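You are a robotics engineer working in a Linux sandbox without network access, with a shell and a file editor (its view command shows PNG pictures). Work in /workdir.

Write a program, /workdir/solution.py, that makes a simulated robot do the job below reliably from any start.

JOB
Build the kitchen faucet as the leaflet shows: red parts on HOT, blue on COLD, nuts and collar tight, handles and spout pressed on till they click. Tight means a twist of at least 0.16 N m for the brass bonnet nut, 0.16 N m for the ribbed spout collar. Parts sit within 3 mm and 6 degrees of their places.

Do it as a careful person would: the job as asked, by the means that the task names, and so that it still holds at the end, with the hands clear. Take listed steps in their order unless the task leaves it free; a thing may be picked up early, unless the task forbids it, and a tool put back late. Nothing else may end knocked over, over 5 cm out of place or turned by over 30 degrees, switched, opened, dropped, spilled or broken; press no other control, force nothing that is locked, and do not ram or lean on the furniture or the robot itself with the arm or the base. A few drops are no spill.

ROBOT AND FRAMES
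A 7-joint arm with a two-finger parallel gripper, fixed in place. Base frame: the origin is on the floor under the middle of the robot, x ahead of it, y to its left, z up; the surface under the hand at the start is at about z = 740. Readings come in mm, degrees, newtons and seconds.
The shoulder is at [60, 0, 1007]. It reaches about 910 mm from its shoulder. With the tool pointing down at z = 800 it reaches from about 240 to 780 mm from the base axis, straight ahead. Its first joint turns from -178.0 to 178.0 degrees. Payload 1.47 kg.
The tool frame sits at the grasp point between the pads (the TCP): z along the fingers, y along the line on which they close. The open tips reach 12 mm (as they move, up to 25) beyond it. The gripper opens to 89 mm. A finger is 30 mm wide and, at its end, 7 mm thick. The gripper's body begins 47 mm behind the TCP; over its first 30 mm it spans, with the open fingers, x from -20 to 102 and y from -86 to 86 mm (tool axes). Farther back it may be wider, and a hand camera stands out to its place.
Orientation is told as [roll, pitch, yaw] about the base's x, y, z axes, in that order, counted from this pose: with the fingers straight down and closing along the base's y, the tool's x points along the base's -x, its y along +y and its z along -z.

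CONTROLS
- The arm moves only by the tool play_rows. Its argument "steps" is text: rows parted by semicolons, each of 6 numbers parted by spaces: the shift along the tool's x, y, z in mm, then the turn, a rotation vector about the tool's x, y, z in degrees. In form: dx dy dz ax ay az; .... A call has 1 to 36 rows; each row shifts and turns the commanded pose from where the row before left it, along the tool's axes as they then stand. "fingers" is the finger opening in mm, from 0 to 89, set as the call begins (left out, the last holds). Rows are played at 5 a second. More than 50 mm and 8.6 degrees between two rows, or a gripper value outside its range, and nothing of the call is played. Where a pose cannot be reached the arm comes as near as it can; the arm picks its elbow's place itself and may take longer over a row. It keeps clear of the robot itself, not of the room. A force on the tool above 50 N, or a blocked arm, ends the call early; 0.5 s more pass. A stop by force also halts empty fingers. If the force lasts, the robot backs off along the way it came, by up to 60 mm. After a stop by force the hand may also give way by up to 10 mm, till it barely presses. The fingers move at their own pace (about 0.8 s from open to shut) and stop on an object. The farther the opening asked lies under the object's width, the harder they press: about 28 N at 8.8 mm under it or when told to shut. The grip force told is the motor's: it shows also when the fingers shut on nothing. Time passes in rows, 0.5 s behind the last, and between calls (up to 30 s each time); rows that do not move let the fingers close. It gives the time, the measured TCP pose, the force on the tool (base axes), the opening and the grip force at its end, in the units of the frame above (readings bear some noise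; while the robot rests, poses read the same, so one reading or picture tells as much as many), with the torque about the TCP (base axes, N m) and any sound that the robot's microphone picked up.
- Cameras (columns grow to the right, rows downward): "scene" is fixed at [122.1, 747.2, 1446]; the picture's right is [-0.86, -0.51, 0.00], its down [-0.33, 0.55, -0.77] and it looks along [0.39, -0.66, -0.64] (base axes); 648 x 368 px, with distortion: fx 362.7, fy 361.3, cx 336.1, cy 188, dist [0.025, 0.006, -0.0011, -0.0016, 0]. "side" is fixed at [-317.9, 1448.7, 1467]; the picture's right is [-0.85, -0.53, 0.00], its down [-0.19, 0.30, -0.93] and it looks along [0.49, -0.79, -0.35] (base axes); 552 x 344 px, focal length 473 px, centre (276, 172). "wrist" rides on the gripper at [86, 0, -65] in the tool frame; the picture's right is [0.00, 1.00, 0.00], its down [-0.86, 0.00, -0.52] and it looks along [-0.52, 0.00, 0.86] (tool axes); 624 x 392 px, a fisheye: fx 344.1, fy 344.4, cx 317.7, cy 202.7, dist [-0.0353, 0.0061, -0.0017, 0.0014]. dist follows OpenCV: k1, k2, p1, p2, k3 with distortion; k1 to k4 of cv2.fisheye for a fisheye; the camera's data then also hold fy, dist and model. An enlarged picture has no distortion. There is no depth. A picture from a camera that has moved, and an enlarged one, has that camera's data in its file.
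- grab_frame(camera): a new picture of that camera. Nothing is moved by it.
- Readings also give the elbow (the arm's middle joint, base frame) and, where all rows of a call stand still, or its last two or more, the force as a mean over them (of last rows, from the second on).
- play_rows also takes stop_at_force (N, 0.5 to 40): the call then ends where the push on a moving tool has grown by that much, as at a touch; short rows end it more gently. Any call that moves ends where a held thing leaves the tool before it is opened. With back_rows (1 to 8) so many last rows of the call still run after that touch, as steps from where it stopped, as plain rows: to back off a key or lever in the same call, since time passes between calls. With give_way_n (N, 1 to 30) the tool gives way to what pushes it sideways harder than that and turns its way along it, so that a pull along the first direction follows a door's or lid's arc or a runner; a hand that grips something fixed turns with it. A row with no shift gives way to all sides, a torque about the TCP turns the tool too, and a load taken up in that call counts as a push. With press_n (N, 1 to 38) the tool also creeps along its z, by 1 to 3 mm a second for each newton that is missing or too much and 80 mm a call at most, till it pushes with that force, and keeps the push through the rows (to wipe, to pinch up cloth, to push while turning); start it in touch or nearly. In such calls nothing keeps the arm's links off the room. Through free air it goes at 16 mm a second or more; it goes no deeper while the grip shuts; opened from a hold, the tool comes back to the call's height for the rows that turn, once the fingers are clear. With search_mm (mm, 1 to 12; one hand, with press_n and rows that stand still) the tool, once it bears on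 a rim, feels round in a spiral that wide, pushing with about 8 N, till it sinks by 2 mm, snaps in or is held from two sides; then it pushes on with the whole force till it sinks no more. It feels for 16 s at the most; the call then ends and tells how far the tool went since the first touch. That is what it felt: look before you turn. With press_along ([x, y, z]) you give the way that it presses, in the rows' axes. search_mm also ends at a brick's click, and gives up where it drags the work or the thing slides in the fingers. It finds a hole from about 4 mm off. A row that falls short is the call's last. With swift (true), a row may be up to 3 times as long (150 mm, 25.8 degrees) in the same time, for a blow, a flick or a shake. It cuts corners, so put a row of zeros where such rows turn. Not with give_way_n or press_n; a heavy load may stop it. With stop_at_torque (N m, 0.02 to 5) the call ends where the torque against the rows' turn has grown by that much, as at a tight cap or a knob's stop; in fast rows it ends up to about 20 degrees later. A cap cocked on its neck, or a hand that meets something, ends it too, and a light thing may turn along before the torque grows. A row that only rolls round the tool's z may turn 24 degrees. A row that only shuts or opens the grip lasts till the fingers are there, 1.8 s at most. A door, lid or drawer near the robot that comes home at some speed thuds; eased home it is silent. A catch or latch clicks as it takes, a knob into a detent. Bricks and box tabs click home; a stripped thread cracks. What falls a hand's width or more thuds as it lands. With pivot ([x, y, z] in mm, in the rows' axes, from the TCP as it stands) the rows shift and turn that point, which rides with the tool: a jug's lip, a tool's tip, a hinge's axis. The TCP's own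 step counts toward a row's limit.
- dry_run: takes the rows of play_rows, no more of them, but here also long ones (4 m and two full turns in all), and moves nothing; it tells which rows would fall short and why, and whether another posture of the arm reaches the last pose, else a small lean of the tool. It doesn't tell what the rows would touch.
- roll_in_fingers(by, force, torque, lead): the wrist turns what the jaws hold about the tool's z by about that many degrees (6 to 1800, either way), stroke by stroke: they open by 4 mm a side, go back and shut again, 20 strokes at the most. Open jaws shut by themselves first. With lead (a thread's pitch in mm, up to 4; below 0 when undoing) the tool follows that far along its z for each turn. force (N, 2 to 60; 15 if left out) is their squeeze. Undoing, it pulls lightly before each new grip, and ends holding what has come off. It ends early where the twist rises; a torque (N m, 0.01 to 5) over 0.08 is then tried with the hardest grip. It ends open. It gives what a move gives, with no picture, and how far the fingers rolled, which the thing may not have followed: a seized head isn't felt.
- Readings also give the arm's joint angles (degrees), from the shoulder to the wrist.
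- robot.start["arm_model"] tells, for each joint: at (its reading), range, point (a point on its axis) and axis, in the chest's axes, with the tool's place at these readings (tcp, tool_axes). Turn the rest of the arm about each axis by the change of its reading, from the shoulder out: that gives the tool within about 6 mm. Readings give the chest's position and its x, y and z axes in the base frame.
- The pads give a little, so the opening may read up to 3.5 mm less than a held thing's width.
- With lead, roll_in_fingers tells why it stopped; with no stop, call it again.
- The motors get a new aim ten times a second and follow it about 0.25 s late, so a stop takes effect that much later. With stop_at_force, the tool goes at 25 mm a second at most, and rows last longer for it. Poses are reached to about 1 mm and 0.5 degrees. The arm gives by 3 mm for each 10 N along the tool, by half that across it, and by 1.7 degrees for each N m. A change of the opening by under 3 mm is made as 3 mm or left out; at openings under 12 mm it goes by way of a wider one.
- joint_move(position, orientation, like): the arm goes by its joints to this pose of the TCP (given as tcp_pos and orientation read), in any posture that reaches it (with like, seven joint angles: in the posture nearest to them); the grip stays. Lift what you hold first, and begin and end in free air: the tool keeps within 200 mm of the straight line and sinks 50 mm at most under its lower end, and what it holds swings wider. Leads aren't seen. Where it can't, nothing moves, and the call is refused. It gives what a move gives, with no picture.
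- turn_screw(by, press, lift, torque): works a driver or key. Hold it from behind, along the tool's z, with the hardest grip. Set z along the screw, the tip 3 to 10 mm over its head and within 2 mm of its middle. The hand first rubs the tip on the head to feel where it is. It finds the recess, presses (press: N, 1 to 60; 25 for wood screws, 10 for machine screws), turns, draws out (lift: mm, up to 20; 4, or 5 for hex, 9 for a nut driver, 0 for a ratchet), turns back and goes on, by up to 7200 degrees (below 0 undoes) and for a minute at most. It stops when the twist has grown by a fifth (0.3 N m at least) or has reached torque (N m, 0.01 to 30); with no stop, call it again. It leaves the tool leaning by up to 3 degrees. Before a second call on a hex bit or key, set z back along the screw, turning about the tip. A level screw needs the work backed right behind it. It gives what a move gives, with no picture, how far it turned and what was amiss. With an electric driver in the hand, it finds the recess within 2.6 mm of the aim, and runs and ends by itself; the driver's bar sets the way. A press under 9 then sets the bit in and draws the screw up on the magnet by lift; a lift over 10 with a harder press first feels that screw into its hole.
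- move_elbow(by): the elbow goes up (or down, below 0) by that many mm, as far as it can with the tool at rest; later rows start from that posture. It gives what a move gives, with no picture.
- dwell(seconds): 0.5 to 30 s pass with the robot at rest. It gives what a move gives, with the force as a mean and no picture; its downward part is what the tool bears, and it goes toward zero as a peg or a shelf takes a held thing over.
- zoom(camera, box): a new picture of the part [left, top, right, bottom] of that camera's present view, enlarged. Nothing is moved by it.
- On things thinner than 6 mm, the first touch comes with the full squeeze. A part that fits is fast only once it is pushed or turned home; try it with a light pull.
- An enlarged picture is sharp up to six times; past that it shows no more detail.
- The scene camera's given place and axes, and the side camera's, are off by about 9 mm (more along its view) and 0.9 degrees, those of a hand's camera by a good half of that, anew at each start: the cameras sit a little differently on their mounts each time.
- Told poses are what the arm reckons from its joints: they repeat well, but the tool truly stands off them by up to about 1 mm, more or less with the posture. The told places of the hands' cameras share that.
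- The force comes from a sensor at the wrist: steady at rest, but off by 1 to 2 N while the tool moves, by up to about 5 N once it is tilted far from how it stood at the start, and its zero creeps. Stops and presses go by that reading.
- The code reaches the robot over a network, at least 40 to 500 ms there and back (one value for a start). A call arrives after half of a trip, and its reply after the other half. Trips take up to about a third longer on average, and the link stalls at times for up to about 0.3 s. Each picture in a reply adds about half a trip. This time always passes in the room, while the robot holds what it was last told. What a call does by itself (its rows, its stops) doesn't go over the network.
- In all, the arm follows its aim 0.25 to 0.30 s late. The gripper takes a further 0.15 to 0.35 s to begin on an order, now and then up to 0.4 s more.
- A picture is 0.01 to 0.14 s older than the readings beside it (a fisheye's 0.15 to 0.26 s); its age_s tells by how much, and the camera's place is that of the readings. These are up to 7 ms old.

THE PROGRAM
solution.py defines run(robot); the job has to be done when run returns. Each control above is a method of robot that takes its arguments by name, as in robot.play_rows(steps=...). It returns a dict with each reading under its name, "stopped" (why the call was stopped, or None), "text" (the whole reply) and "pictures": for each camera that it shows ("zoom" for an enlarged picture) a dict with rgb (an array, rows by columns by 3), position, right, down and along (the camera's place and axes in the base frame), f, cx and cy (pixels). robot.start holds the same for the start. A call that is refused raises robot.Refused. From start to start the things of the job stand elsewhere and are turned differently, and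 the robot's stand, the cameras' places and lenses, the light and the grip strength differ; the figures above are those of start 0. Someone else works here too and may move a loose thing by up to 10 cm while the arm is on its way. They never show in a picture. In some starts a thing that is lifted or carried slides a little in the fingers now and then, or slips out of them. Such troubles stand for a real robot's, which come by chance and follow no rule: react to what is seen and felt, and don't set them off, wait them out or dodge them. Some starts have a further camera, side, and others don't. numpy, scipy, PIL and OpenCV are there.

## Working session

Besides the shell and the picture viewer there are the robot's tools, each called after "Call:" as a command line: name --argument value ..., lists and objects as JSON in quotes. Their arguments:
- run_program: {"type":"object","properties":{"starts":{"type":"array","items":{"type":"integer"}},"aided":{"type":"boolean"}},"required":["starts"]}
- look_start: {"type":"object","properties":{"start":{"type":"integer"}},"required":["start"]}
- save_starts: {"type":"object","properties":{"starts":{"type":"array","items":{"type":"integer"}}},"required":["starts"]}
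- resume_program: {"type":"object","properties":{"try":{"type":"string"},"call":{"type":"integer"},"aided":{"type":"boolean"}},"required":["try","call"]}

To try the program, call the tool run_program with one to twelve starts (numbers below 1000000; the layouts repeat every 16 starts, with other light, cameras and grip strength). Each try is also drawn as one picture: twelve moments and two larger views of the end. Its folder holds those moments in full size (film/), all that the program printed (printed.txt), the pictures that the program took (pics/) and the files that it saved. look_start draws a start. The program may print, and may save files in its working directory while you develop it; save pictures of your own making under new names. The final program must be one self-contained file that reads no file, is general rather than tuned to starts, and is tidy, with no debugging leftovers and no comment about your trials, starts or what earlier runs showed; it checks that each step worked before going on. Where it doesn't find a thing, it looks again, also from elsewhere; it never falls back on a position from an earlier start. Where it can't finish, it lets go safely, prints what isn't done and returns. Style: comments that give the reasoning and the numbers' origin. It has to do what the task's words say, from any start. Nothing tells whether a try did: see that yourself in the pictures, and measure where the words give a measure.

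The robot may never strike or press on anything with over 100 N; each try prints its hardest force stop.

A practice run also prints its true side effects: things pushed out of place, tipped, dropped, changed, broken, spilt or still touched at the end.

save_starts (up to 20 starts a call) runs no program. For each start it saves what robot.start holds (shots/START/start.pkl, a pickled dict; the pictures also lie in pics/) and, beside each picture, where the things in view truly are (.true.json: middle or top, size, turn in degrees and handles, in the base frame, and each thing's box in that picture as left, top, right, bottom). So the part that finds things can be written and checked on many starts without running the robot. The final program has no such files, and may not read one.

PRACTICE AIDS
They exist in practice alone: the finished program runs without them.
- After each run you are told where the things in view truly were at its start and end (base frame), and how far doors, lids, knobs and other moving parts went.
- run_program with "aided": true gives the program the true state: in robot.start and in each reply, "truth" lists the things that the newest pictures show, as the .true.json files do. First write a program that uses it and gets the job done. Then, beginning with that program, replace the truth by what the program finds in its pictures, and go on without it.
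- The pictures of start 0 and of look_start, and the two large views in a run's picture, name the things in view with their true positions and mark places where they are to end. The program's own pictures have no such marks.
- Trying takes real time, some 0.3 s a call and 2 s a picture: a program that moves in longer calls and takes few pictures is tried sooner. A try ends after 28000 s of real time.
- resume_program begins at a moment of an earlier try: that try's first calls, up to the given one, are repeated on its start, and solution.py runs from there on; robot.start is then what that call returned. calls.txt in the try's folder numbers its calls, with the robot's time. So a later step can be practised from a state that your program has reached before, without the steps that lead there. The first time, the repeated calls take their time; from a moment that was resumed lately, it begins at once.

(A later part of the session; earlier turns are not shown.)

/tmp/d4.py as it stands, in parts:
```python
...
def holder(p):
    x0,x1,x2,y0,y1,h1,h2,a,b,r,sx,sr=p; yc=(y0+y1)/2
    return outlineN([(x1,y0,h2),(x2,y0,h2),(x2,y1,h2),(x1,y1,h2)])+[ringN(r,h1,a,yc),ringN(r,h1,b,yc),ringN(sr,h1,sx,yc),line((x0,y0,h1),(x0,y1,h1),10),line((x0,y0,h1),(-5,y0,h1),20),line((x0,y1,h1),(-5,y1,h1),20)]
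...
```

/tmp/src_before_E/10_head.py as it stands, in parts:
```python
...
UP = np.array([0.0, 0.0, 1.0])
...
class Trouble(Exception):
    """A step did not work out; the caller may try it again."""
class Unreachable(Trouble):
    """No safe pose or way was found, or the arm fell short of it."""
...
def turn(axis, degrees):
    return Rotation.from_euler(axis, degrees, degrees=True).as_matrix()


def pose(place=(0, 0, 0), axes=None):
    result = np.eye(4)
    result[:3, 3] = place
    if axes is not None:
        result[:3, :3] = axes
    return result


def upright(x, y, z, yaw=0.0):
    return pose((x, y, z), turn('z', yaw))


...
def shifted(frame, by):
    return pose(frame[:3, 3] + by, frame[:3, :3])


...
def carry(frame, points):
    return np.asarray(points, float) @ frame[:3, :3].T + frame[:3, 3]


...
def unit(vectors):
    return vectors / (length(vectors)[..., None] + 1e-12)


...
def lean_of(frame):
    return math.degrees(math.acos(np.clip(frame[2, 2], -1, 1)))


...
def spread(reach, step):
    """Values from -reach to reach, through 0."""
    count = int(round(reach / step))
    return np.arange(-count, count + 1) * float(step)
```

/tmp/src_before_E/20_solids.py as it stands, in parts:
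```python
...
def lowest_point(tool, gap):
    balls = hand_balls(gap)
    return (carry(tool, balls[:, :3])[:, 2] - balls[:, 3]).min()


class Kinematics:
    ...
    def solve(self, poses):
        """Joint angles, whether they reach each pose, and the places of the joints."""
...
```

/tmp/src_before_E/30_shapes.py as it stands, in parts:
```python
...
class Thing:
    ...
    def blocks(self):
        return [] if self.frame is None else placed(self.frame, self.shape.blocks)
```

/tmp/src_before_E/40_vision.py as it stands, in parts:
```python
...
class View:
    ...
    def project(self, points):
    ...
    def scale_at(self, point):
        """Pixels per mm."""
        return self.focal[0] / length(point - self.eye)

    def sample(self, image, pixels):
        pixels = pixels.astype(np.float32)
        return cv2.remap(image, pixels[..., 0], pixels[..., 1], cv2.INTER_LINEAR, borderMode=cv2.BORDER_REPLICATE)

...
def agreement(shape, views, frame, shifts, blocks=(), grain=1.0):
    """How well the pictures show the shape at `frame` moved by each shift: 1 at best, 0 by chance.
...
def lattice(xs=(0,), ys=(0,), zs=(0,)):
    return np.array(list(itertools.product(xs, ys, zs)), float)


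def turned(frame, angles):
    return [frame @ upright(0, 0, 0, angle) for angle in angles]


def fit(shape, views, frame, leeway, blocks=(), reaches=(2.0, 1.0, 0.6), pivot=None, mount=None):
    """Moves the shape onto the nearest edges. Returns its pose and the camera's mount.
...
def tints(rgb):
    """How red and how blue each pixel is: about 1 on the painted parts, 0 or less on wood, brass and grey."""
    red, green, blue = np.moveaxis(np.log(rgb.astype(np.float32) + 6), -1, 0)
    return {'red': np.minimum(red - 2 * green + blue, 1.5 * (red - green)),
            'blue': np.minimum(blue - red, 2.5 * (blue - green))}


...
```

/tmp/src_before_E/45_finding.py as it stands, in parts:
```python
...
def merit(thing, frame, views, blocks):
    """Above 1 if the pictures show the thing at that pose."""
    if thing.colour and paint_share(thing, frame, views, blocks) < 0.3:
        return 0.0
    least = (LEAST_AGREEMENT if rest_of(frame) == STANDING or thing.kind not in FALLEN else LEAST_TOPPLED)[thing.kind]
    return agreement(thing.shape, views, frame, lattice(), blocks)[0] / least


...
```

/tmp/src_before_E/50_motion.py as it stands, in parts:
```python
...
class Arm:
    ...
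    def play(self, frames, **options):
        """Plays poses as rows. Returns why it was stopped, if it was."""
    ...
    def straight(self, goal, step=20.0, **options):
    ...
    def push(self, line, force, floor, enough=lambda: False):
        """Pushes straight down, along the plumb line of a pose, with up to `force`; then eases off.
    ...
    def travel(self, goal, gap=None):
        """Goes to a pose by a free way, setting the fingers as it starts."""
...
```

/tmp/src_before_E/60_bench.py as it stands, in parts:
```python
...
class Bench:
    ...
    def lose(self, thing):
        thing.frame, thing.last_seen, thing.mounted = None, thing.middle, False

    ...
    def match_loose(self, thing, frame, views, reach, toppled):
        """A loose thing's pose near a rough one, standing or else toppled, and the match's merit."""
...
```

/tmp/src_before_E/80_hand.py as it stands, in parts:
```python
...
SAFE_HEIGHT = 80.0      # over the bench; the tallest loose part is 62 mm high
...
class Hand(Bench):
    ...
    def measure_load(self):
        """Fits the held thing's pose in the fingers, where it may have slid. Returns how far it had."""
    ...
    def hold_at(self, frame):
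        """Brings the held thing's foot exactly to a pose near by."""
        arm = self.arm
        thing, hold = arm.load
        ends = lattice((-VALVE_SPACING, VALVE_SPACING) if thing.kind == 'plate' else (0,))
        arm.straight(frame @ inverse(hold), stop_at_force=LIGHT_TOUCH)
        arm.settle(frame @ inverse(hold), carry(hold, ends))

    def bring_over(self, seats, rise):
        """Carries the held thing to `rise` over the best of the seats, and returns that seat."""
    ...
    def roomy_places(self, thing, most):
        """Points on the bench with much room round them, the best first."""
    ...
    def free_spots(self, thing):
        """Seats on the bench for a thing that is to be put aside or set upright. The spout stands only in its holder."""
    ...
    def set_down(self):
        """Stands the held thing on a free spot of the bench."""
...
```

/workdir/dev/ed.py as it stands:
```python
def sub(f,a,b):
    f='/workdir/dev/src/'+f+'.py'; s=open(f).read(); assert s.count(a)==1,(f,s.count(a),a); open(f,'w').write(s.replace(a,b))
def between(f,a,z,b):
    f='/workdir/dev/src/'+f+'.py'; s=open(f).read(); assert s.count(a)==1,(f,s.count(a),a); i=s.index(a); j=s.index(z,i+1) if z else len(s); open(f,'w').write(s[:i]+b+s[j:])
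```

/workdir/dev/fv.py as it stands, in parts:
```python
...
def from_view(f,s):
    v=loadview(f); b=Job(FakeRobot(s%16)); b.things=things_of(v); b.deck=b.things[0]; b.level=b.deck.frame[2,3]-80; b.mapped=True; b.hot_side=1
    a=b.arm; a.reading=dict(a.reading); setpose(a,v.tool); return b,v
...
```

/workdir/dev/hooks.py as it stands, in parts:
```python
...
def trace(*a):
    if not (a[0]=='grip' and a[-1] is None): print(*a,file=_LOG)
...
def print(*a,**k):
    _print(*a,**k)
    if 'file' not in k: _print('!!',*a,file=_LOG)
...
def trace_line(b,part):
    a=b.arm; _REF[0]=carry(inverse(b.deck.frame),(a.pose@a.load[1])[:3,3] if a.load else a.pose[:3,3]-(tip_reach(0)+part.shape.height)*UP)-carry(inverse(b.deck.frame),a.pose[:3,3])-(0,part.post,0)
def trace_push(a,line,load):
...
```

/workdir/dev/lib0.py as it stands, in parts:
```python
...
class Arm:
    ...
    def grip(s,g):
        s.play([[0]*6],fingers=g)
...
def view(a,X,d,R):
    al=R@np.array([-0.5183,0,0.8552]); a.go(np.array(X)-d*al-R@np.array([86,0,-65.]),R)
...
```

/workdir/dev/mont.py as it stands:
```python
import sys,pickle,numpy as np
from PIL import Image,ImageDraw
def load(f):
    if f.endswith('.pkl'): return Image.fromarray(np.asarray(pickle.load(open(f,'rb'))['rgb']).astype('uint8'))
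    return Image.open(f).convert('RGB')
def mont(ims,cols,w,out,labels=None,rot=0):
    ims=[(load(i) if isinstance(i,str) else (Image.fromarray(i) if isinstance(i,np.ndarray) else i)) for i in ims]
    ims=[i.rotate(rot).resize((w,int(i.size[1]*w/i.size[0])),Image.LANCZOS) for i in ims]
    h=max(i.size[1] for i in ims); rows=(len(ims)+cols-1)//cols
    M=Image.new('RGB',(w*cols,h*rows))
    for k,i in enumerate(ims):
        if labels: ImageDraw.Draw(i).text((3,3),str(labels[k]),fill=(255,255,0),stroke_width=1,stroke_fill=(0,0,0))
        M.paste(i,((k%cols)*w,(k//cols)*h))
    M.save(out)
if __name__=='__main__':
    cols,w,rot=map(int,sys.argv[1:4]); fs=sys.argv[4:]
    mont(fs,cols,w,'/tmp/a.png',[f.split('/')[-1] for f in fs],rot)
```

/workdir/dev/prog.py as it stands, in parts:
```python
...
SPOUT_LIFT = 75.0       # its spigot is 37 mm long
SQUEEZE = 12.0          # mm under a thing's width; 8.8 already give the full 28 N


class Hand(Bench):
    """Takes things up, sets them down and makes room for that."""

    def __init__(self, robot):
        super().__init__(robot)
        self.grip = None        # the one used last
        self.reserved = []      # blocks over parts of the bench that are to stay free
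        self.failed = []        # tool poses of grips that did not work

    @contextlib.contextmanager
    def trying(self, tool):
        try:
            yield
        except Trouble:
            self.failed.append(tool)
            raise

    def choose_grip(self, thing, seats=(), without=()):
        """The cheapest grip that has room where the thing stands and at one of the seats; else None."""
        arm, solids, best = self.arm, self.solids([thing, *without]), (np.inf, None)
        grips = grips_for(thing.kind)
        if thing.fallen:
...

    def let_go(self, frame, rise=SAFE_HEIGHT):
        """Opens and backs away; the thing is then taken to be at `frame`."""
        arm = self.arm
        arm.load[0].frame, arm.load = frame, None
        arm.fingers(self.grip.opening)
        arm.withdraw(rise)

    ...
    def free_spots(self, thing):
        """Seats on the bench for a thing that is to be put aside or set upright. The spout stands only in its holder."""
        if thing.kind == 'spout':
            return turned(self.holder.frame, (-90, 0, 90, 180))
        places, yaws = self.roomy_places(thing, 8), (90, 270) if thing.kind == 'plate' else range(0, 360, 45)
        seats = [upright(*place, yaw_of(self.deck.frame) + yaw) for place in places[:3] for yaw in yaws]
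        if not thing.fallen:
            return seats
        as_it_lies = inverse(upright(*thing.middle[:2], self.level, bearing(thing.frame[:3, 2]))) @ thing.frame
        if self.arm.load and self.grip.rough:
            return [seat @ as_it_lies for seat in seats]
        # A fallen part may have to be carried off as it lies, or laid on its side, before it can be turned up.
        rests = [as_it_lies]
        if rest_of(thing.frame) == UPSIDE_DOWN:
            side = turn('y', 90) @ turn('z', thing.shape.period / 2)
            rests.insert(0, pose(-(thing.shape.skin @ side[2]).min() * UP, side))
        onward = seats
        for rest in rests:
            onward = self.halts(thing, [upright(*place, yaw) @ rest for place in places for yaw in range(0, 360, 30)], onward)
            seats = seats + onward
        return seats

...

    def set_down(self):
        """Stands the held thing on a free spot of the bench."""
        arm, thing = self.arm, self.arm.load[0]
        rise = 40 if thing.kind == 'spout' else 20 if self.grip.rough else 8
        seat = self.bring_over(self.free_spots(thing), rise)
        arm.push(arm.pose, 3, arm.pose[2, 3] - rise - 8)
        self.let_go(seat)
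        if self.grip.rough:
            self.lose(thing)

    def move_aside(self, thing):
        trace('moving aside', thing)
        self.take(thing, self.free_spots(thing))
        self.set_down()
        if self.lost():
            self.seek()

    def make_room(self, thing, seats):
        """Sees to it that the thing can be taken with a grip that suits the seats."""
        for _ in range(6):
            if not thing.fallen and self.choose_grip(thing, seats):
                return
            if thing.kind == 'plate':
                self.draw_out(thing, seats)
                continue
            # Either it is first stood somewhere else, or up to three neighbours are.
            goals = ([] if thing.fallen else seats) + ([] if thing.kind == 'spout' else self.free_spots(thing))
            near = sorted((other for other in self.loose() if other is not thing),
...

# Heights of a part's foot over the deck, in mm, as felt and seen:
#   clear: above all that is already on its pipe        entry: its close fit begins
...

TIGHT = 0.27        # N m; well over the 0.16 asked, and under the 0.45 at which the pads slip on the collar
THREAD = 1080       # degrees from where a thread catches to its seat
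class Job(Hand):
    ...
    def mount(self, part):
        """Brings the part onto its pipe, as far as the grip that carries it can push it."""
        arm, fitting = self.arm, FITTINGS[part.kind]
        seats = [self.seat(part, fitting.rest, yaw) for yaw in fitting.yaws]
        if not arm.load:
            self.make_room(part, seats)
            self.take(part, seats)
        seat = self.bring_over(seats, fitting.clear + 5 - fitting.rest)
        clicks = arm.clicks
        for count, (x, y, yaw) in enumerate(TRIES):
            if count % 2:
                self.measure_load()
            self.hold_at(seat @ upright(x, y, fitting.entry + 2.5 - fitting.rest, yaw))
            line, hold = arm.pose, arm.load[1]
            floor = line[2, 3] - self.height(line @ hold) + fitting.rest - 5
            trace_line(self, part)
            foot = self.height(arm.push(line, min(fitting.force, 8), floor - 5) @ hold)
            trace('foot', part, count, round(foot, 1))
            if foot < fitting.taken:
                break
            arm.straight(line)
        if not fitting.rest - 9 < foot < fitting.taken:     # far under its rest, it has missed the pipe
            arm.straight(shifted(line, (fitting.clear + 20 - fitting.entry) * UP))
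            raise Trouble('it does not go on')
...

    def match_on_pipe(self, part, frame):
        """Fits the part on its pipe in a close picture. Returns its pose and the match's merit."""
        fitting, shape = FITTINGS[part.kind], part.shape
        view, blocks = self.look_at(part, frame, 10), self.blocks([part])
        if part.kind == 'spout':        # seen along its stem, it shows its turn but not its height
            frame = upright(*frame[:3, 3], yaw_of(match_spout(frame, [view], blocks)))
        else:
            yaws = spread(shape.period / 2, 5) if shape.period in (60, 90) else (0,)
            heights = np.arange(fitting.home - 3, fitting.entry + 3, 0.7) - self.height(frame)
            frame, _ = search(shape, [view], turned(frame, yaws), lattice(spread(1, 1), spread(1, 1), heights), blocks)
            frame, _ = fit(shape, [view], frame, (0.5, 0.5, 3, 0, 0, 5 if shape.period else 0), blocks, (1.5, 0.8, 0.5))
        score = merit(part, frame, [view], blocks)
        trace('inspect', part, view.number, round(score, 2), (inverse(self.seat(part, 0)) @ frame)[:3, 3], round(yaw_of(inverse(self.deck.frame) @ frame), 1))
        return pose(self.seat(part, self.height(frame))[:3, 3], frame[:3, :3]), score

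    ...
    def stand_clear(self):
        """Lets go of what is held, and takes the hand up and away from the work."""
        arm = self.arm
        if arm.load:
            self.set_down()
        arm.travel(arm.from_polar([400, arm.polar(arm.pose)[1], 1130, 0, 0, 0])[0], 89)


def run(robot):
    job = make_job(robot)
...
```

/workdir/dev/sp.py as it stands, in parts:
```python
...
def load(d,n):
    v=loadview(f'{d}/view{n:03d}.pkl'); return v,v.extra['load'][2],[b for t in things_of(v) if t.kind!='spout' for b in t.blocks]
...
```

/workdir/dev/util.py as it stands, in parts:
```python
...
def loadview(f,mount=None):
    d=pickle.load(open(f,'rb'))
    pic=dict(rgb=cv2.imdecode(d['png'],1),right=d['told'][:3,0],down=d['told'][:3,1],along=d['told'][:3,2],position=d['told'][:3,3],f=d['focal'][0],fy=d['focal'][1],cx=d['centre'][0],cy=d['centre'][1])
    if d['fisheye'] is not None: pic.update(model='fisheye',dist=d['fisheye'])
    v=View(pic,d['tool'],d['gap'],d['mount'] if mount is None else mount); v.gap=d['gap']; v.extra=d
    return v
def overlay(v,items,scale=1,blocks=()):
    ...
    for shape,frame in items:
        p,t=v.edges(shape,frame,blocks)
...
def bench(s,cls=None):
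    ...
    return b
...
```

```bash
cd /workdir/dev && python3 - <<'EOF'
from ed import *
# move fitting tables to the hand
between('90_job','# Heights of a part\'s foot over the deck','TIGHT = 0.27','')
sub('80_hand','''SQUEEZE = 12.0          # mm under a thing's width; 8.8 already give the full 28 N
''','''SQUEEZE = 12.0          # mm under a thing's width; 8.8 already give the full 28 N

# Heights of a part's foot over the deck, in mm, as felt and seen:
#   clear: above all that is already on its pipe        entry: its close fit begins
#   taken: a light push gets it this low only if it has entered
#   rest: it stays there when pushed on with `force`    home: finished
# yaws: how it may be turned against the deck.
Fitting = collections.namedtuple('Fitting', 'clear entry taken rest home force yaws')
ANY_YAW = range(0, 360, 30)
FITTINGS = {'plate': Fitting(36, 36, 3, -0.5, -0.5, 3, (90, 270)),
            'cartridge': Fitting(34, 34, 31.3, 7, 7, 26, ANY_YAW),
            'nut': Fitting(70, 44, 35.5, 29, 24.3, 6, ANY_YAW),
            'collar': Fitting(36, 36, 20, 16.3, 11.5, 6, ANY_YAW),
            'bell': Fitting(70, 46, 14, 11.3, 11.3, 6, ANY_YAW),
            'handle': Fitting(70, 70, 58, 52.2, 50.9, 6, range(0, 360, 90)),
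            'spout': Fitting(45, 45, 18, 9.2, 8.3, 6, (180,))}
IN_HOLDER = Fitting(36, 36, 15, 0, 0, 3, (-90, 0, 90, 180))     # the same for the spout in its holder, over the bench

# Where a part is tried next if it does not go in: x and y in mm, yaw in degrees.
# The closest fit, a nut on its cartridge, has 0.7 mm of play.
TRIES = [(0, 0, 0)] + [(*(radius * turn('z', angle)[:2, 0]), 0.3 * (-1) ** index)
                       for radius, angles in ((0.9, (0, 180, 90, 270)), (1.7, (45, 225, 135, 315)), (2.1, (0, 180, 90, 270)))
                       for index, angle in enumerate(angles)]
''')
sub('80_hand','''    def let_go(self, frame, rise=SAFE_HEIGHT):
''','''    def feel_in(self, seats, fitting):
        """Lowers the held thing onto the best of the seats, feeling round for where it enters. Returns its pose."""
        arm = self.arm
        seat = self.bring_over(seats, fitting.clear + 5 - fitting.rest)
        ground = seat[2, 3] - fitting.rest
        for count, (x, y, yaw) in enumerate(TRIES):
            if count % 2:
                self.measure_load()
            self.hold_at(seat @ upright(x, y, fitting.entry + 2.5 - fitting.rest, yaw))
            line, hold = arm.pose, arm.load[1]
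            floor = line[2, 3] - (line @ hold)[2, 3] + seat[2, 3] - 5
            trace_line(self, arm.load[0])
            foot = (arm.push(line, min(fitting.force, 8), floor - 5) @ hold)[2, 3] - ground
            trace('foot', arm.load[0], count, round(foot, 1))
            if foot < fitting.taken:
                break
            arm.straight(line)
        if not fitting.rest - 9 < foot < fitting.taken:     # far under its rest, it has missed the pipe
            arm.straight(shifted(line, (fitting.clear + 20 - fitting.entry) * UP))
            raise Trouble('it does not go on')
        if fitting.force > 8:
            foot = (arm.push(line, fitting.force, floor) @ hold)[2, 3] - ground
            trace('pushed', arm.load[0], round(foot, 1))
        return shifted(seat, max(0, foot - fitting.rest) * UP)

    def let_go(self, frame, rise=SAFE_HEIGHT):
''')
between('90_job','        seat = self.bring_over(seats, fitting.clear + 5 - fitting.rest)','    def match_on_pipe','''        clicks = arm.clicks
        frame = self.feel_in(seats, fitting)
        if arm.clicks > clicks:
            self.clicked.append(part)
        part.mounted = True
        self.let_go(frame)

''')
sub('80_hand',"return turned(self.holder.frame, (-90, 0, 90, 180))","return turned(self.holder.frame, IN_HOLDER.yaws)")
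between('80_hand','    def set_down(self):','    def move_aside','''    def set_down(self):
        """Stands the held thing on a free spot of the bench."""
        arm, thing = self.arm, self.arm.load[0]
        if thing.kind == 'spout':
            return self.let_go(self.feel_in(self.free_spots(thing), IN_HOLDER))
        rise = 20 if self.grip.rough else 8
        seat = self.bring_over(self.free_spots(thing), rise)
        arm.push(arm.pose, 3, arm.pose[2, 3] - rise - 8)
        self.let_go(seat)
        if self.grip.rough:
            self.lose(thing)

    def lay_down(self):
        """The last resort: lowers the held thing onto a roomy place just as it hangs, and lets go at the touch."""
        arm, (thing, hold) = self.arm, self.arm.load
        frame = arm.pose @ hold
        lowest = min(carry(frame, thing.shape.skin)[:, 2].min(), lowest_point(arm.pose, arm.gap))
        for place in self.roomy_places(thing, 8):
            over = shifted(arm.pose, place - (*carry(frame, thing.shape.middle)[:2], lowest - 40))
            with contextlib.suppress(Unreachable):
                arm.travel(over)
                arm.push(over, 3, over[2, 3] - 40)
                self.let_go(arm.pose @ hold)
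                return self.lose(thing)
        raise Unreachable(f'no room to lay the {thing} down')

''')
sub('90_job','''        if arm.load:
            self.set_down()
        arm.travel(''','''        if arm.load:
            with contextlib.suppress(Trouble):
                self.set_down()
        if arm.load:
            self.lay_down()
        arm.travel(''')
EOF
sed -i "s/-(0,part.post,0)/-(0,part.post or 0,0)/" hooks.py; cd .. && dev/build.sh && grep -n "def lowest_point" -A6 dev/src/20_solids.py; sed -n 120,194p dev/src/20_solids.py
```

```text
137:def lowest_point(tool, gap):
138-    balls = hand_balls(gap)
139-    return (carry(tool, balls[:, :3])[:, 2] - balls[:, 3]).min()
140-
141-
142-class Kinematics:
143-    """The arm's posture for a tool pose, with the elbow straight above the reach."""
            balls.append((x, side * (gap / 2 + 9), tip - back, 5))
        balls += [(x, side * (gap / 2 + 11), tip - 45, 8) for x in (-8, 8)]
        joints = [(gap / 2 + 11, tip - 45), (bend_y, bend_z), (45, -84)]
        for a, b in zip(joints, joints[1:]):
            balls += [(0, side * y, z, 9) for y, z in np.linspace(a, b, 5)[1:]]
        balls.append((0, side * 45, -164, 14))                          # cable plug
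    for z in (-58, -76, -95, -115, -135):                               # tapering body
        half = np.interp(z, (-150, -47), (37.5, 21)) - 9
        balls += [(x, y, z, 12) for x in (-half, half) for y in np.linspace(-41, 41, 6)]
        balls += [(0, y, z, 12) for y in (-41, 41)]
    balls += [(-44, y, z, 16) for y in (-8, 8) for z in (-92, -110)]    # box on the far side
    balls += [(x, 0, z, 11) for x, z in np.linspace((42, -118), (74, -94), 4)]
    balls += [(89, 0, -76, 26)]                                         # camera
    balls += [(0, 0, z, 43) for z in (-150, -175, -200, -225, -250)]    # flange and last link
    return np.array(balls, float)


def lowest_point(tool, gap):
    balls = hand_balls(gap)
    return (carry(tool, balls[:, :3])[:, 2] - balls[:, 3]).min()


class Kinematics:
    """The arm's posture for a tool pose, with the elbow straight above the reach."""

    def __init__(self, start):
        model = start['arm_model']
        chest = pose(start['chest position'], np.array(start['chest axes']).T)
        self.points = carry(chest, model['point'])
        self.axes = unit(np.array(model['axis']) @ chest[:3, :3].T)
        self.tool = chest @ pose(model['tcp'], np.array(model['tool_axes']).T)
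        self.at = np.radians(model['at'])
        self.limits = np.array(model['range'])
        self.shoulder = self.points[1]

    def forward(self, angles):
        count = len(angles)
        rotation, shift = np.tile(np.eye(3), (count, 1, 1)), np.zeros((count, 3))
        points, axes = [], []
        for joint in range(7):
            points.append(rotation @ self.points[joint] + shift)
            axes.append(rotation @ self.axes[joint])
            change = (angles[:, joint] - self.at[joint])[:, None] * self.axes[joint]
            rotation = rotation @ Rotation.from_rotvec(change).as_matrix()
            shift = points[-1] - rotation @ self.points[joint]
        return (rotation @ self.tool[:3, :3], rotation @ self.tool[:3, 3] + shift,
                np.stack(points, 1), np.stack(axes, 1))

    def solve(self, poses):
        """Joint angles, whether they reach each pose, and the places of the joints."""
        poses = np.asarray(poses)
        out = poses[:, :3, 3] - WRIST_LENGTH * poses[:, :3, 2] - self.shoulder
        azimuth = np.arctan2(out[:, 1], out[:, 0])
        facing = np.arctan2(poses[:, 0, 1], -poses[:, 1, 1])
        angles = np.tile(np.radians([0.0, 15, 0, 100, 0, 55, 0]), (len(poses), 1))
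        angles[:, 0] = azimuth
        angles[:, 6] = wrap(azimuth - facing, 2 * np.pi)
        lever = 200.0                                                     # weighs radians against mm
        for _ in range(22):
            rotation, place, points, axes = self.forward(angles)
            twist = Rotation.from_matrix(poses[:, :3, :3] @ rotation.transpose(0, 2, 1)).as_rotvec()
            error = np.c_[poses[:, :3, 3] - place, lever * twist]
            if np.abs(error).max() < 0.2:
                break
            slope = np.concatenate([np.cross(axes, place[:, None] - points), lever * axes], 2)
            slope[:, 2] = 0
            step = np.linalg.solve(slope @ slope.transpose(0, 2, 1) + 60 * np.eye(7), slope @ error[..., None])[..., 0]
            angles += step / np.maximum(1, np.abs(step).max(1, keepdims=True) / 0.4)
            angles[:, 3] = np.maximum(angles[:, 3], math.radians(STRETCHED))
        angles = np.degrees(angles)
        within = (angles > self.limits[:, 0] + 8) & (angles < self.limits[:, 1] - 8)
        within[:, 5] &= (angles[:, 5] > WRIST_BEND) & (np.abs(angles[:, 4]) < 112)
        # With the wrist near the base axis, small steps would swing the whole arm round.
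        return angles, (length(error) < 1) & within.all(1) & (length(out[:, :2]) > 160), points
```

```bash
cd /workdir/dev && cat t11.py util.py fv.py mshow.py
```

```text
def run(robot):
    job=make_job(robot); arm=job.arm
    job.find_deck(); job.survey([p for p,_ in job.steps]); job.calibrate_closely()
    rng=np.random.default_rng(int(abs(robot.start['tcp_pos'][0])*10)+7)
    def drop(part,seats):
        job.make_room(part,seats); job.take(part,seats); hold=arm.load[1]
        if rng.random()<.5:
            g=job.grip; up=rng.uniform(25,80) if part.kind!='spout' else rng.uniform(45,75)
            if up<70: arm.straight(shifted(arm.pose,-(1-up/80)*g.reach*g.way))
            how='lift'
        else:
            f=FITTINGS[part.kind]; seat=job.best_seat(seats); goal=shifted(seat,(f.clear+20-f.rest)*UP)@inverse(hold)
            stops=arm.route(goal,arm.gap); fr=arm.course(stops,35,8); k=int(len(fr)*rng.uniform(.4,1))
            arm.play(fr[:k+1]); how='travel'
        at=(arm.pose@hold)[:3,3]; arm.load=None; arm.fingers(arm.gap+5); part.frame,part.last_seen=None,at
        r=robot.grab_frame(camera='scene')
        return how+' %s'%np.round(carry(inverse(job.deck.frame),at)).astype(int)
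    for i,(part,side) in enumerate(job.steps):
        part.post=side*job.hot_side*VALVE_SPACING; f=FITTINGS[part.kind]; seats=[job.seat(part,f.rest,y) for y in f.yaws]
        if part.kind=='spout': spout=part,seats; continue
        try:
            if part.kind=='plate' and rng.random()<.6: job.fit_part(part); continue
            how=drop(part,seats); t0=arm.reading['clock']; n0=_N[0]; state='?'
            for attempt in range(4):
                try:
                    if arm.load: job.set_down()
                    if part.frame is None: job.seek_on_pipe(part)
                    if job.lost(): job.seek()
                    if state=='?': state='on pipe' if part.mounted else 'lean %d'%round(lean_of(part.frame))
                    if not part.mounted: job.make_room(part,seats)
                    break
                except Trouble as e:
                    trace('!! ',e); trace_fail(job)
                    if attempt==3 or isinstance(e,Missing): raise
            print('OK',part,how,state,'t',round(arm.reading['clock']-t0),'views',n0,_N[0])
            if part.kind in ('plate','cartridge'): job.fit_part(part)
        except Trouble as e:
            print('FAILED',part,how,state,e,'views',n0,_N[0]); trace_fail(job)
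            try:
                if arm.load: job.set_down()
            except Trouble: break
            for t in job.lost(): job.things.remove(t)
            if part.kind=='plate': break
    try: print('spout',drop(*spout)); job.tour([(*carry(inverse(job.deck.frame),spout[0].last_seen)[:2],l,s) for l,s in ((0,0),(35,180))]); print('views',_N[0])
    except Exception as e: print('spout',e)
    job.stand_clear()
Bench.search_plan=(lambda f:lambda self:itertools.islice(f(self),3))(Bench.search_plan)
import sys,pickle,json,glob,os,numpy as np,cv2,time
sys.path.insert(0,'/workdir/dev')
from prog import *
from mont import mont
np.set_printoptions(precision=2,suppress=True,linewidth=200)
def loadview(f,mount=None):
    d=pickle.load(open(f,'rb'))
    pic=dict(rgb=cv2.imdecode(d['png'],1),right=d['told'][:3,0],down=d['told'][:3,1],along=d['told'][:3,2],position=d['told'][:3,3],f=d['focal'][0],fy=d['focal'][1],cx=d['centre'][0],cy=d['centre'][1])
    if d['fisheye'] is not None: pic.update(model='fisheye',dist=d['fisheye'])
    v=View(pic,d['tool'],d['gap'],d['mount'] if mount is None else mount); v.gap=d['gap']; v.extra=d
    return v
def overlay(v,items,scale=1,blocks=()):
    im=cv2.resize(v.rgb,None,fx=scale,fy=scale,interpolation=cv2.INTER_CUBIC).copy()
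    for shape,frame in items:
        p,t=v.edges(shape,frame,blocks)
        if len(p):
            for q in v.project(carry(frame,p)):
                cv2.circle(im,(int(((q[0]+.5)*scale-.5)*8),int(((q[1]+.5)*scale-.5)*8)),6,(0,255,0),-1,cv2.LINE_AA,3)
    return im
def truth(start):
    out={}
    for f in glob.glob(f'/workdir/shots/{start%16}/pics/*.true.json'):
        d=json.load(open(f))
        for t in (d if isinstance(d,list) else d['things']): out.setdefault(t['name'],t)
    return out
TRUTH={int(k):v for k,v in json.load(open('/workdir/dev/truth.json')).items()}
def survey(s):
    d=f'/workdir/runs/0{10+s//8}_start{s}'
    st=pickle.load(open(d+'/state.pkl','rb'))
    return Thing('deck',st['deck']),[loadview(d+f'/view{n:03d}.pkl') for n in st['views']],[loadview(d+f'/view{n:03d}.pkl',st['mount']) for n in range(st['views'][0]-8,st['views'][0])]
def true_of(s,kind,colour=None):
    return [t for t in TRUTH[s%16] if kind in t[0] and not (kind=='spout' and 'collar' in t[0]) and (colour is None or colour in t[0])]
def miss(s,kind,frame,colour=None):
    c=carry(frame,SHAPES[kind].middle)
    return min([np.hypot(c[0]-t[1],c[1]-t[2]) for t in true_of(s,kind,colour)] or [999])
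def ortho(views,frame,xs,ys,h,blocks=(),tick=20):
    p=Plan(frame,xs,ys); tot=0;w=1e-3
    for v in views:
        ww=p.seen(v,h,blocks)[...,None]*(unit(v.eye-p.points)[...,2:]**4); tot=tot+ww*p.draw(v,h); w=w+ww
    im=np.clip(tot/w,0,255).astype('uint8').copy()
    for a in range(int(np.ceil(xs[0]/tick)*tick),int(xs[-1]),tick):
        c=int(round((a-xs[0])/p.step)); im[::6,c]=(0,255,255); cv2.putText(im,str(a),(c+2,10),0,.35,(255,255,255))
    for a in range(int(np.ceil(ys[0]/tick)*tick),int(ys[-1]),tick):
        c=int(round((a-ys[0])/p.step)); im[c,::6]=(0,255,255); cv2.putText(im,str(a),(2,c-2),0,.35,(255,255,255))
    return im
def param_fit(make,p0,views,frame,blocks=(),reaches=(3,2,1.2,.8),prior=5.):
    """make(p)->list of curves; fits p."""
    p=np.array(p0,float); p0=p.copy()
    def pts(p,eye):
        P,T,R=(np.concatenate(c) for c in zip(*make(p)))
        a=unit(np.cross(T,P-eye))*R[:,None]; b=R>0
        return np.vstack([P+a,(P-a)[b]]),np.vstack([T,T[b]])
    frames=frame if isinstance(frame,list) else [frame]*len(views)
    bl=blocks if (len(blocks) and isinstance(blocks[0],list)) else [blocks]*len(views)
    for r in reaches:
        M=[]
        for v,f,b in zip(views,frames,bl):
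            e=carry(inverse(f),v.eye); P,T=pts(p,e); ok=v.sees(carry(f,P),b)
            if ok.sum()>3: M.append((v,f,e,ok)+v.nearest_edges(carry(f,P[ok]),T[ok]@f[:3,:3].T,max(1.5,r*v.scale_at(carry(f,P.mean(0))))))
        fun=lambda q:np.concatenate([(q-p0)/prior]+[2*w*((v.project(carry(f,pts(q,e)[0][ok]))-px)*n).sum(1) for v,f,e,ok,px,n,w in M])
        p=least_squares(fun,p,loss='cauchy',f_scale=1.5).x
    return p
def ringN(radius,z,x=0.,y=0.,n=32):
    a=(np.arange(n)+.5)*2*np.pi/n; c,s,o=np.cos(a),np.sin(a),np.zeros(n)
    return np.c_[x+radius*c,y+radius*s,o+z],np.c_[-s,c,o],o
def outlineN(c,n=10):
    c=np.array(c,float); return [line(a,b,n) for a,b in zip(c,np.roll(c,-1,0))]
class FakeRobot:
    def __init__(s,n): s.start=pickle.load(open(f'/workdir/shots/{n}/start.pkl','rb'))
KITL=[('plate',None),('cartridge','red'),('cartridge','blue'),('nut',None),('nut',None),('collar',None),('bell',None),('bell',None),('handle','red'),('handle','blue')]
def bench(s,cls=None):
    b=(cls or Hand)(FakeRobot(s)); m=pickle.load(open(f'/workdir/dev/map{s}.pkl','rb'))
    b.things=[Thing(k,f,c) for k,c,f in m]; b.deck=b.things[0]; b.level=b.deck.frame[2,3]-80; b.mapped=True; b.hot_side=1
    for t in b.things:
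        if t.frame is None:
            u=true_of(s,t.kind,t.colour)[0]; t.frame=upright(u[1]+1,u[2]+1,b.level)
    return b
import prog; prog.trace=lambda *a:None
for _n in ('trace','trace_push','trace_hold','trace_posture'): setattr(prog,_n,lambda *a:None)
prog.trace_found=lambda v,f:setattr(v,'found',f)
def loadck(path):
    class U(pickle.Unpickler):
        def persistent_load(s,p): return SHAPES[p[1]] if p[0]=='shape' else getattr(prog,p[1])
    return U(open(path,'rb')).load()[0]
def things_of(v): 
    out=[]
    for k,c,f,m in v.extra['things']:
        t=Thing(k,f,c); t.mounted=m; out.append(t)
    return out
from util import *
def from_view(f,s):
    v=loadview(f); b=Job(FakeRobot(s%16)); b.things=things_of(v); b.deck=b.things[0]; b.level=b.deck.frame[2,3]-80; b.mapped=True; b.hot_side=1
    a=b.arm; a.reading=dict(a.reading); setpose(a,v.tool); return b,v
def setpose(a,T):
    a.reading['tcp_pos']=T[:3,3].tolist(); a.reading['orientation']=Rotation.from_matrix(T[:3,:3]@TOLD_ZERO).as_euler('xyz',degrees=True).tolist()
if __name__=='__main__':
    for f in ('../runs/035_start41/view080.pkl','../runs/035_start2/view192.pkl'):
        v=loadview(f); t=min((t for t in things_of(v) if t.kind=='handle' and t.frame is not None and t.fallen),key=lambda t:length(t.middle-v.tool[:3,3])); print(paint_share(t,t.frame,[v],[]))
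    b,v=from_view('../runs/035_start17/view087.pkl',17); a=b.arm
    T=shifted(v.tool,55*UP); setpose(a,T); a.reading['finger_gap']=59
    t=[t for t in b.things if str(t)=='red handle'][0]; t.frame=None
    print(a.polar(T),a.kinematics.solve([T])[:2])
    for way in (UP,b.deck.frame[:3,:3]@turn('z',180)@turn('y',35)@UP):
        try:
            g=a.viewpoint(np.array([396,-199,740.]),(300,350,400,460),seen_from(way)); print(a.polar(g)); print(len(a.route(g,89)))
        except Trouble as e: print(e)
# mshow.py RUN:n:KIND ... : views with the nearest thing of KIND (or the load) overlaid; KIND '-' = no overlay
from util import *
import sys
ims=[]; W=int(os.environ.get('W',400))
for a in sys.argv[1:]:
    run,n,K=a.split(':'); v=loadview(f'../runs/{run}/view{int(n):03d}.pkl'); L=v.extra['load']
    if K=='-': it=[]
    elif L: it=[(SHAPES[L[0]],v.tool@L[2])]
    else:
        T=[t for t in things_of(v) if t.frame is not None and t.kind==K]
        t=min(T,key=lambda t:length(v.project(t.middle)-v.size/2)); it=[(t.shape,t.frame)]
    im=overlay(v,it); s=W/max(im.shape[:2]); im=cv2.resize(im,None,fx=s,fy=s,interpolation=cv2.INTER_AREA)
    o=np.zeros((W,W,3),np.uint8); o[:im.shape[0],:im.shape[1]]=im[:W,:W]; cv2.putText(o,run[4:]+':'+n,(4,16),0,.5,(255,255,0)); ims.append(o)
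C=int(os.environ.get('C',4))
while len(ims)%C and len(ims)>C: ims.append(ims[0]*0)
cv2.imwrite('/tmp/a.png',np.vstack([np.hstack(ims[i:i+C]) for i in range(0,len(ims),C)])[...,::-1])
```

```bash
cd /workdir/dev && W=330 C=6 python3 mshow.py 043_start1:161:- 043_start1:162:- 043_start13:244:- 043_start13:245:- 042_start1:91:- 042_start1:92:- 042_start2:110:- 042_start2:111:- 042_start8:39:- 042_start8:40:- 042_start8:121:- 042_start8:122:- 042_start4:188:- 042_start4:189:- 043_start1:110:- 043_start1:111:- 043_start5:31:- 043_start5:32:-
```

```text
(no output)
```

View /tmp/a.png

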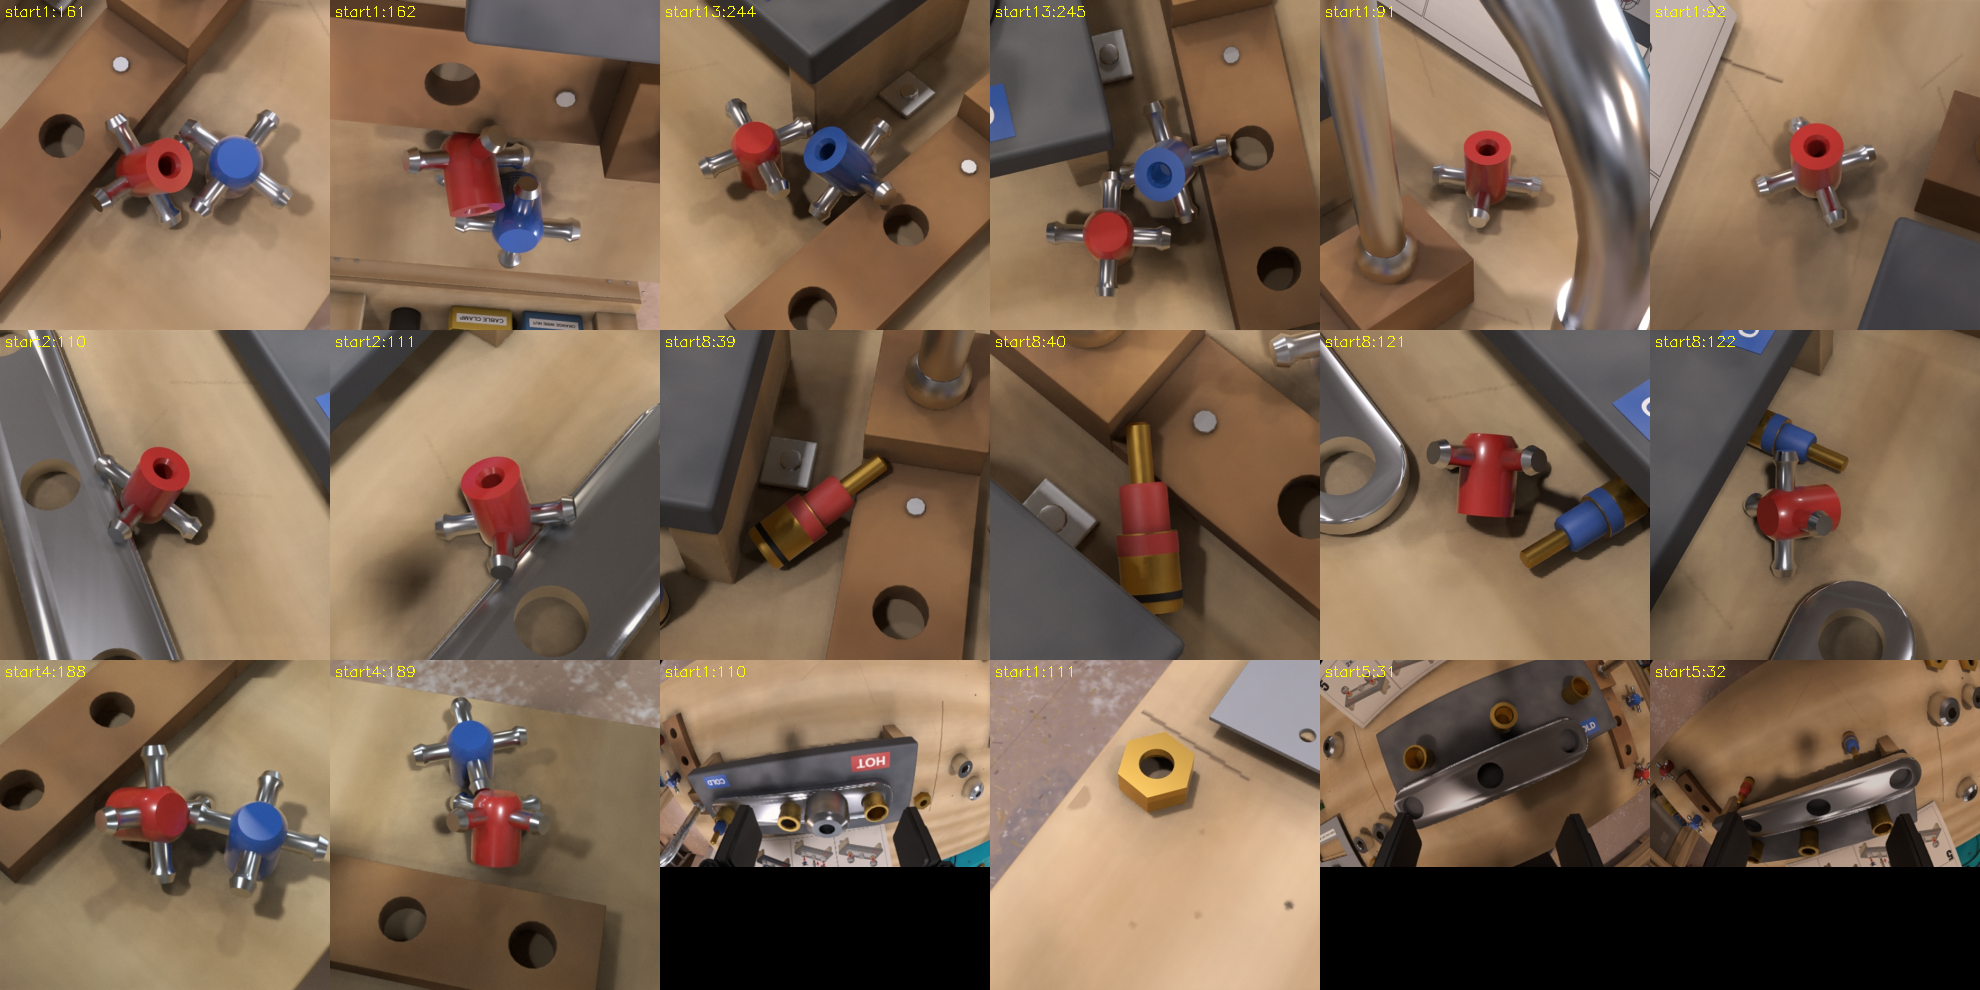

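```bash
cd /workdir/dev && cat > lean.py <<'EOF'
from util import *
from fv import from_view
import multiprocessing as mp
CASES=[('043_start1',(161,162),'handle','red'),('043_start1',(168,169),'handle','red'),('043_start1',(176,177),'handle','red'),
('043_start13',(244,245),'handle','blue'),('043_start13',(250,251),'handle','blue'),('042_start1',(91,92),'handle','red'),
('042_start2',(110,111),'handle','red'),('042_start8',(39,40),'cartridge','red'),('042_start8',(121,122),'handle','red'),('042_start4',(188,189),'handle','red')]
def setup(c):
    run,ns,kind,col=c; s=int(run.split('start')[1]); b,_=from_view(f'../runs/{run}/view{ns[0]:03d}.pkl',s)
    views=[loadview(f'../runs/{run}/view{n:03d}.pkl') for n in ns]
    thing=[t for t in b.things if t.kind==kind and t.colour==col][0]
    A=sum(np.eye(3)-np.outer(w,w) for w in [v.camera[:3,:3]@unit(np.r_[(v.size/2-v.centre)/v.focal,1]) for v in views])
    B=sum((np.eye(3)-np.outer(w,w))@v.eye for v,w in [(v,v.camera[:3,:3]@unit(np.r_[(v.size/2-v.centre)/v.focal,1])) for v in views])
    p=np.linalg.solve(A,B); return b,views,thing,upright(p[0],p[1],b.level)
def paint_middle(thing, place, views):
    points = carry(place, lattice(spread(24, 2), spread(24, 2), np.arange(8, 48, 2)))
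    blobs = [view.sample(cv2.GaussianBlur(np.float32(tints(view.rgb)[thing.colour] > 0.2), (0, 0), 7 * view.scale_at(place[:3,3])), view.project(points)[None])[0] for view in views]
    return points[np.argmax(np.prod(blobs, 0))]
def leaning(thing,place,views,blocks,step=12):
    shape=thing.shape; middle=paint_middle(thing,place,views)
    frames=[pose(middle,turn('ZYZ',(yaw,lean,spin)))@pose(-shape.middle) for lean in range(6,180,step)
            for yaw in np.arange(0,360,step/math.sin(math.radians(lean))) for spin in range(0,int(shape.period) or 1,step+1)]
    shifts=lattice(*[spread(3,1.5)]*3)
    scores=np.array([agreement(shape,views,f,shifts,blocks,2) for f in frames])
    out=[]
    for i in np.argsort(-scores.max(1))[:12]:
        f=shifted(frames[i],shifts[scores[i].argmax()])
        f=fit(shape,views,f,(3,3,3,8,8,8 if shape.period else 0),blocks,(2.5,1.5,1,.6),f@pose(shape.middle))[0]
        out.append((agreement(shape,views,f,lattice(),blocks,.5)[0],f,scores[i].max()))
    return middle,sorted(out,key=lambda o:-o[0]),len(frames)
def work(c):
    b,views,thing,place=setup(c); blocks=b.blocks([thing]); t=time.time()
    f0,m0=b.match_loose(thing,place,views,16,True); t1=time.time()
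    mid,out,n=leaning(thing,place,views,blocks); f=out[0][1]
    print(c,'std',round(m0,2),round(lean_of(f0)),round(agreement(thing.shape,views,f0,lattice(),blocks,.5)[0],2),'%ds'%(t1-t),'| free',round(merit(thing,f,views,blocks),2),[(round(o[0],2),round(lean_of(o[1]))) for o in out[:5]],'mid',carry(f,thing.shape.middle)-mid,'low',round(carry(f,thing.shape.skin)[:,2].min()-b.level,1),n,'%ds'%(time.time()-t1),flush=True)
    return [cv2.resize(overlay(v,[(thing.shape,f)]),(380,380),interpolation=cv2.INTER_AREA) for v in views]
if __name__=='__main__':
    cv2.setNumThreads(1)
    ims=sum(mp.Pool(os.cpu_count()).map(work,CASES),[])
    while len(ims)%5: ims.append(ims[0]*0)
    cv2.imwrite('/tmp/a.png',np.vstack([np.hstack(ims[i:i+5]) for i in range(0,len(ims),5)])[...,::-1])
EOF
nproc; OMP_NUM_THREADS=1 python3 lean.py
```

```text
2
('043_start1', (176, 177), 'handle', 'red') std 0.48 0 0.08 10s | free 2.38 [(np.float64(0.61), 148), (np.float64(0.35), 150), (np.float64(0.3), 152), (np.float64(0.29), 153), (np.float64(0.29), 148)] mid [-2.02  1.35 -2.65] low 0.6 2072 40s
('043_start1', (161, 162), 'handle', 'red') std 0.54 0 0.09 9s | free 2.12 [(np.float64(0.54), 149), (np.float64(0.36), 150), (np.float64(0.31), 149), (np.float64(0.29), 149), (np.float64(0.27), 142)] mid [-1.22  0.67 -3.57] low -0.2 2072 43s
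('043_start1', (168, 169), 'handle', 'red') std 0.52 0 0.08 8s | free 2.31 [(np.float64(0.59), 148), (np.float64(0.49), 149), (np.float64(0.28), 152), (np.float64(0.27), 148), (np.float64(0.27), 148)] mid [-1.25  1.66 -2.34] low 1.0 2072 41s
('043_start13', (244, 245), 'handle', 'blue') std 0.84 0 0.14 10s | free 1.84 [(np.float64(0.44), 147), (np.float64(0.44), 146), (np.float64(0.42), 147), (np.float64(0.28), 151), (np.float64(0.25), 150)] mid [ 2.96 -4.55 -6.45] low -1.6 2072 43s
('042_start2', (110, 111), 'handle', 'red') std 0.56 0 0.09 8s | free 2.26 [(np.float64(0.55), 157), (np.float64(0.55), 157), (np.float64(0.47), 157), (np.float64(0.41), 156), (np.float64(0.32), 158)] mid [-0.62 -0.71 -4.14] low -0.8 2072 39s
('043_start13', (250, 251), 'handle', 'blue') std 0.82 0 0.14 9s | free 1.77 [(np.float64(0.4), 145), (np.float64(0.31), 150), (np.float64(0.31), 150), (np.float64(0.28), 150), (np.float64(0.27), 148)] mid [ 3.22 -4.8  -5.12] low -2.7 2072 43s
('042_start8', (39, 40), 'cartridge', 'red') std 1.32 90 0.3 4s | free 1.0 [(np.float64(0.18), 76), (np.float64(0.16), 18), (np.float64(0.15), 5), (np.float64(0.15), 42), (np.float64(0.15), 43)] mid [-2.78 -3.24 -4.24] low -11.1 296 9s
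('042_start1', (91, 92), 'handle', 'red') std 1.74 180 0.28 11s | free 2.13 [(np.float64(0.46), 179), (np.float64(0.39), 178), (np.float64(0.35), 176), (np.float64(0.35), 176), (np.float64(0.34), 178)] mid [-0.09 -0.23 -5.16] low -1.5 2072 43s
('042_start8', (121, 122), 'handle', 'red') std 1.35 60 0.33 12s | free 1.5 [(np.float64(0.34), 63), (np.float64(0.32), 58), (np.float64(0.25), 55), (np.float64(0.25), 64), (np.float64(0.24), 66)] mid [-1.21 -3.51 -0.03] low -8.2 2072 37s
('042_start4', (188, 189), 'handle', 'red') std 0.52 0 0.08 8s | free 1.77 [(np.float64(0.46), 47), (np.float64(0.27), 47), (np.float64(0.27), 51), (np.float64(0.27), 45), (np.float64(0.22), 56)] mid [-4.13 -0.05  0.32] low -1.3 2072 43s
```

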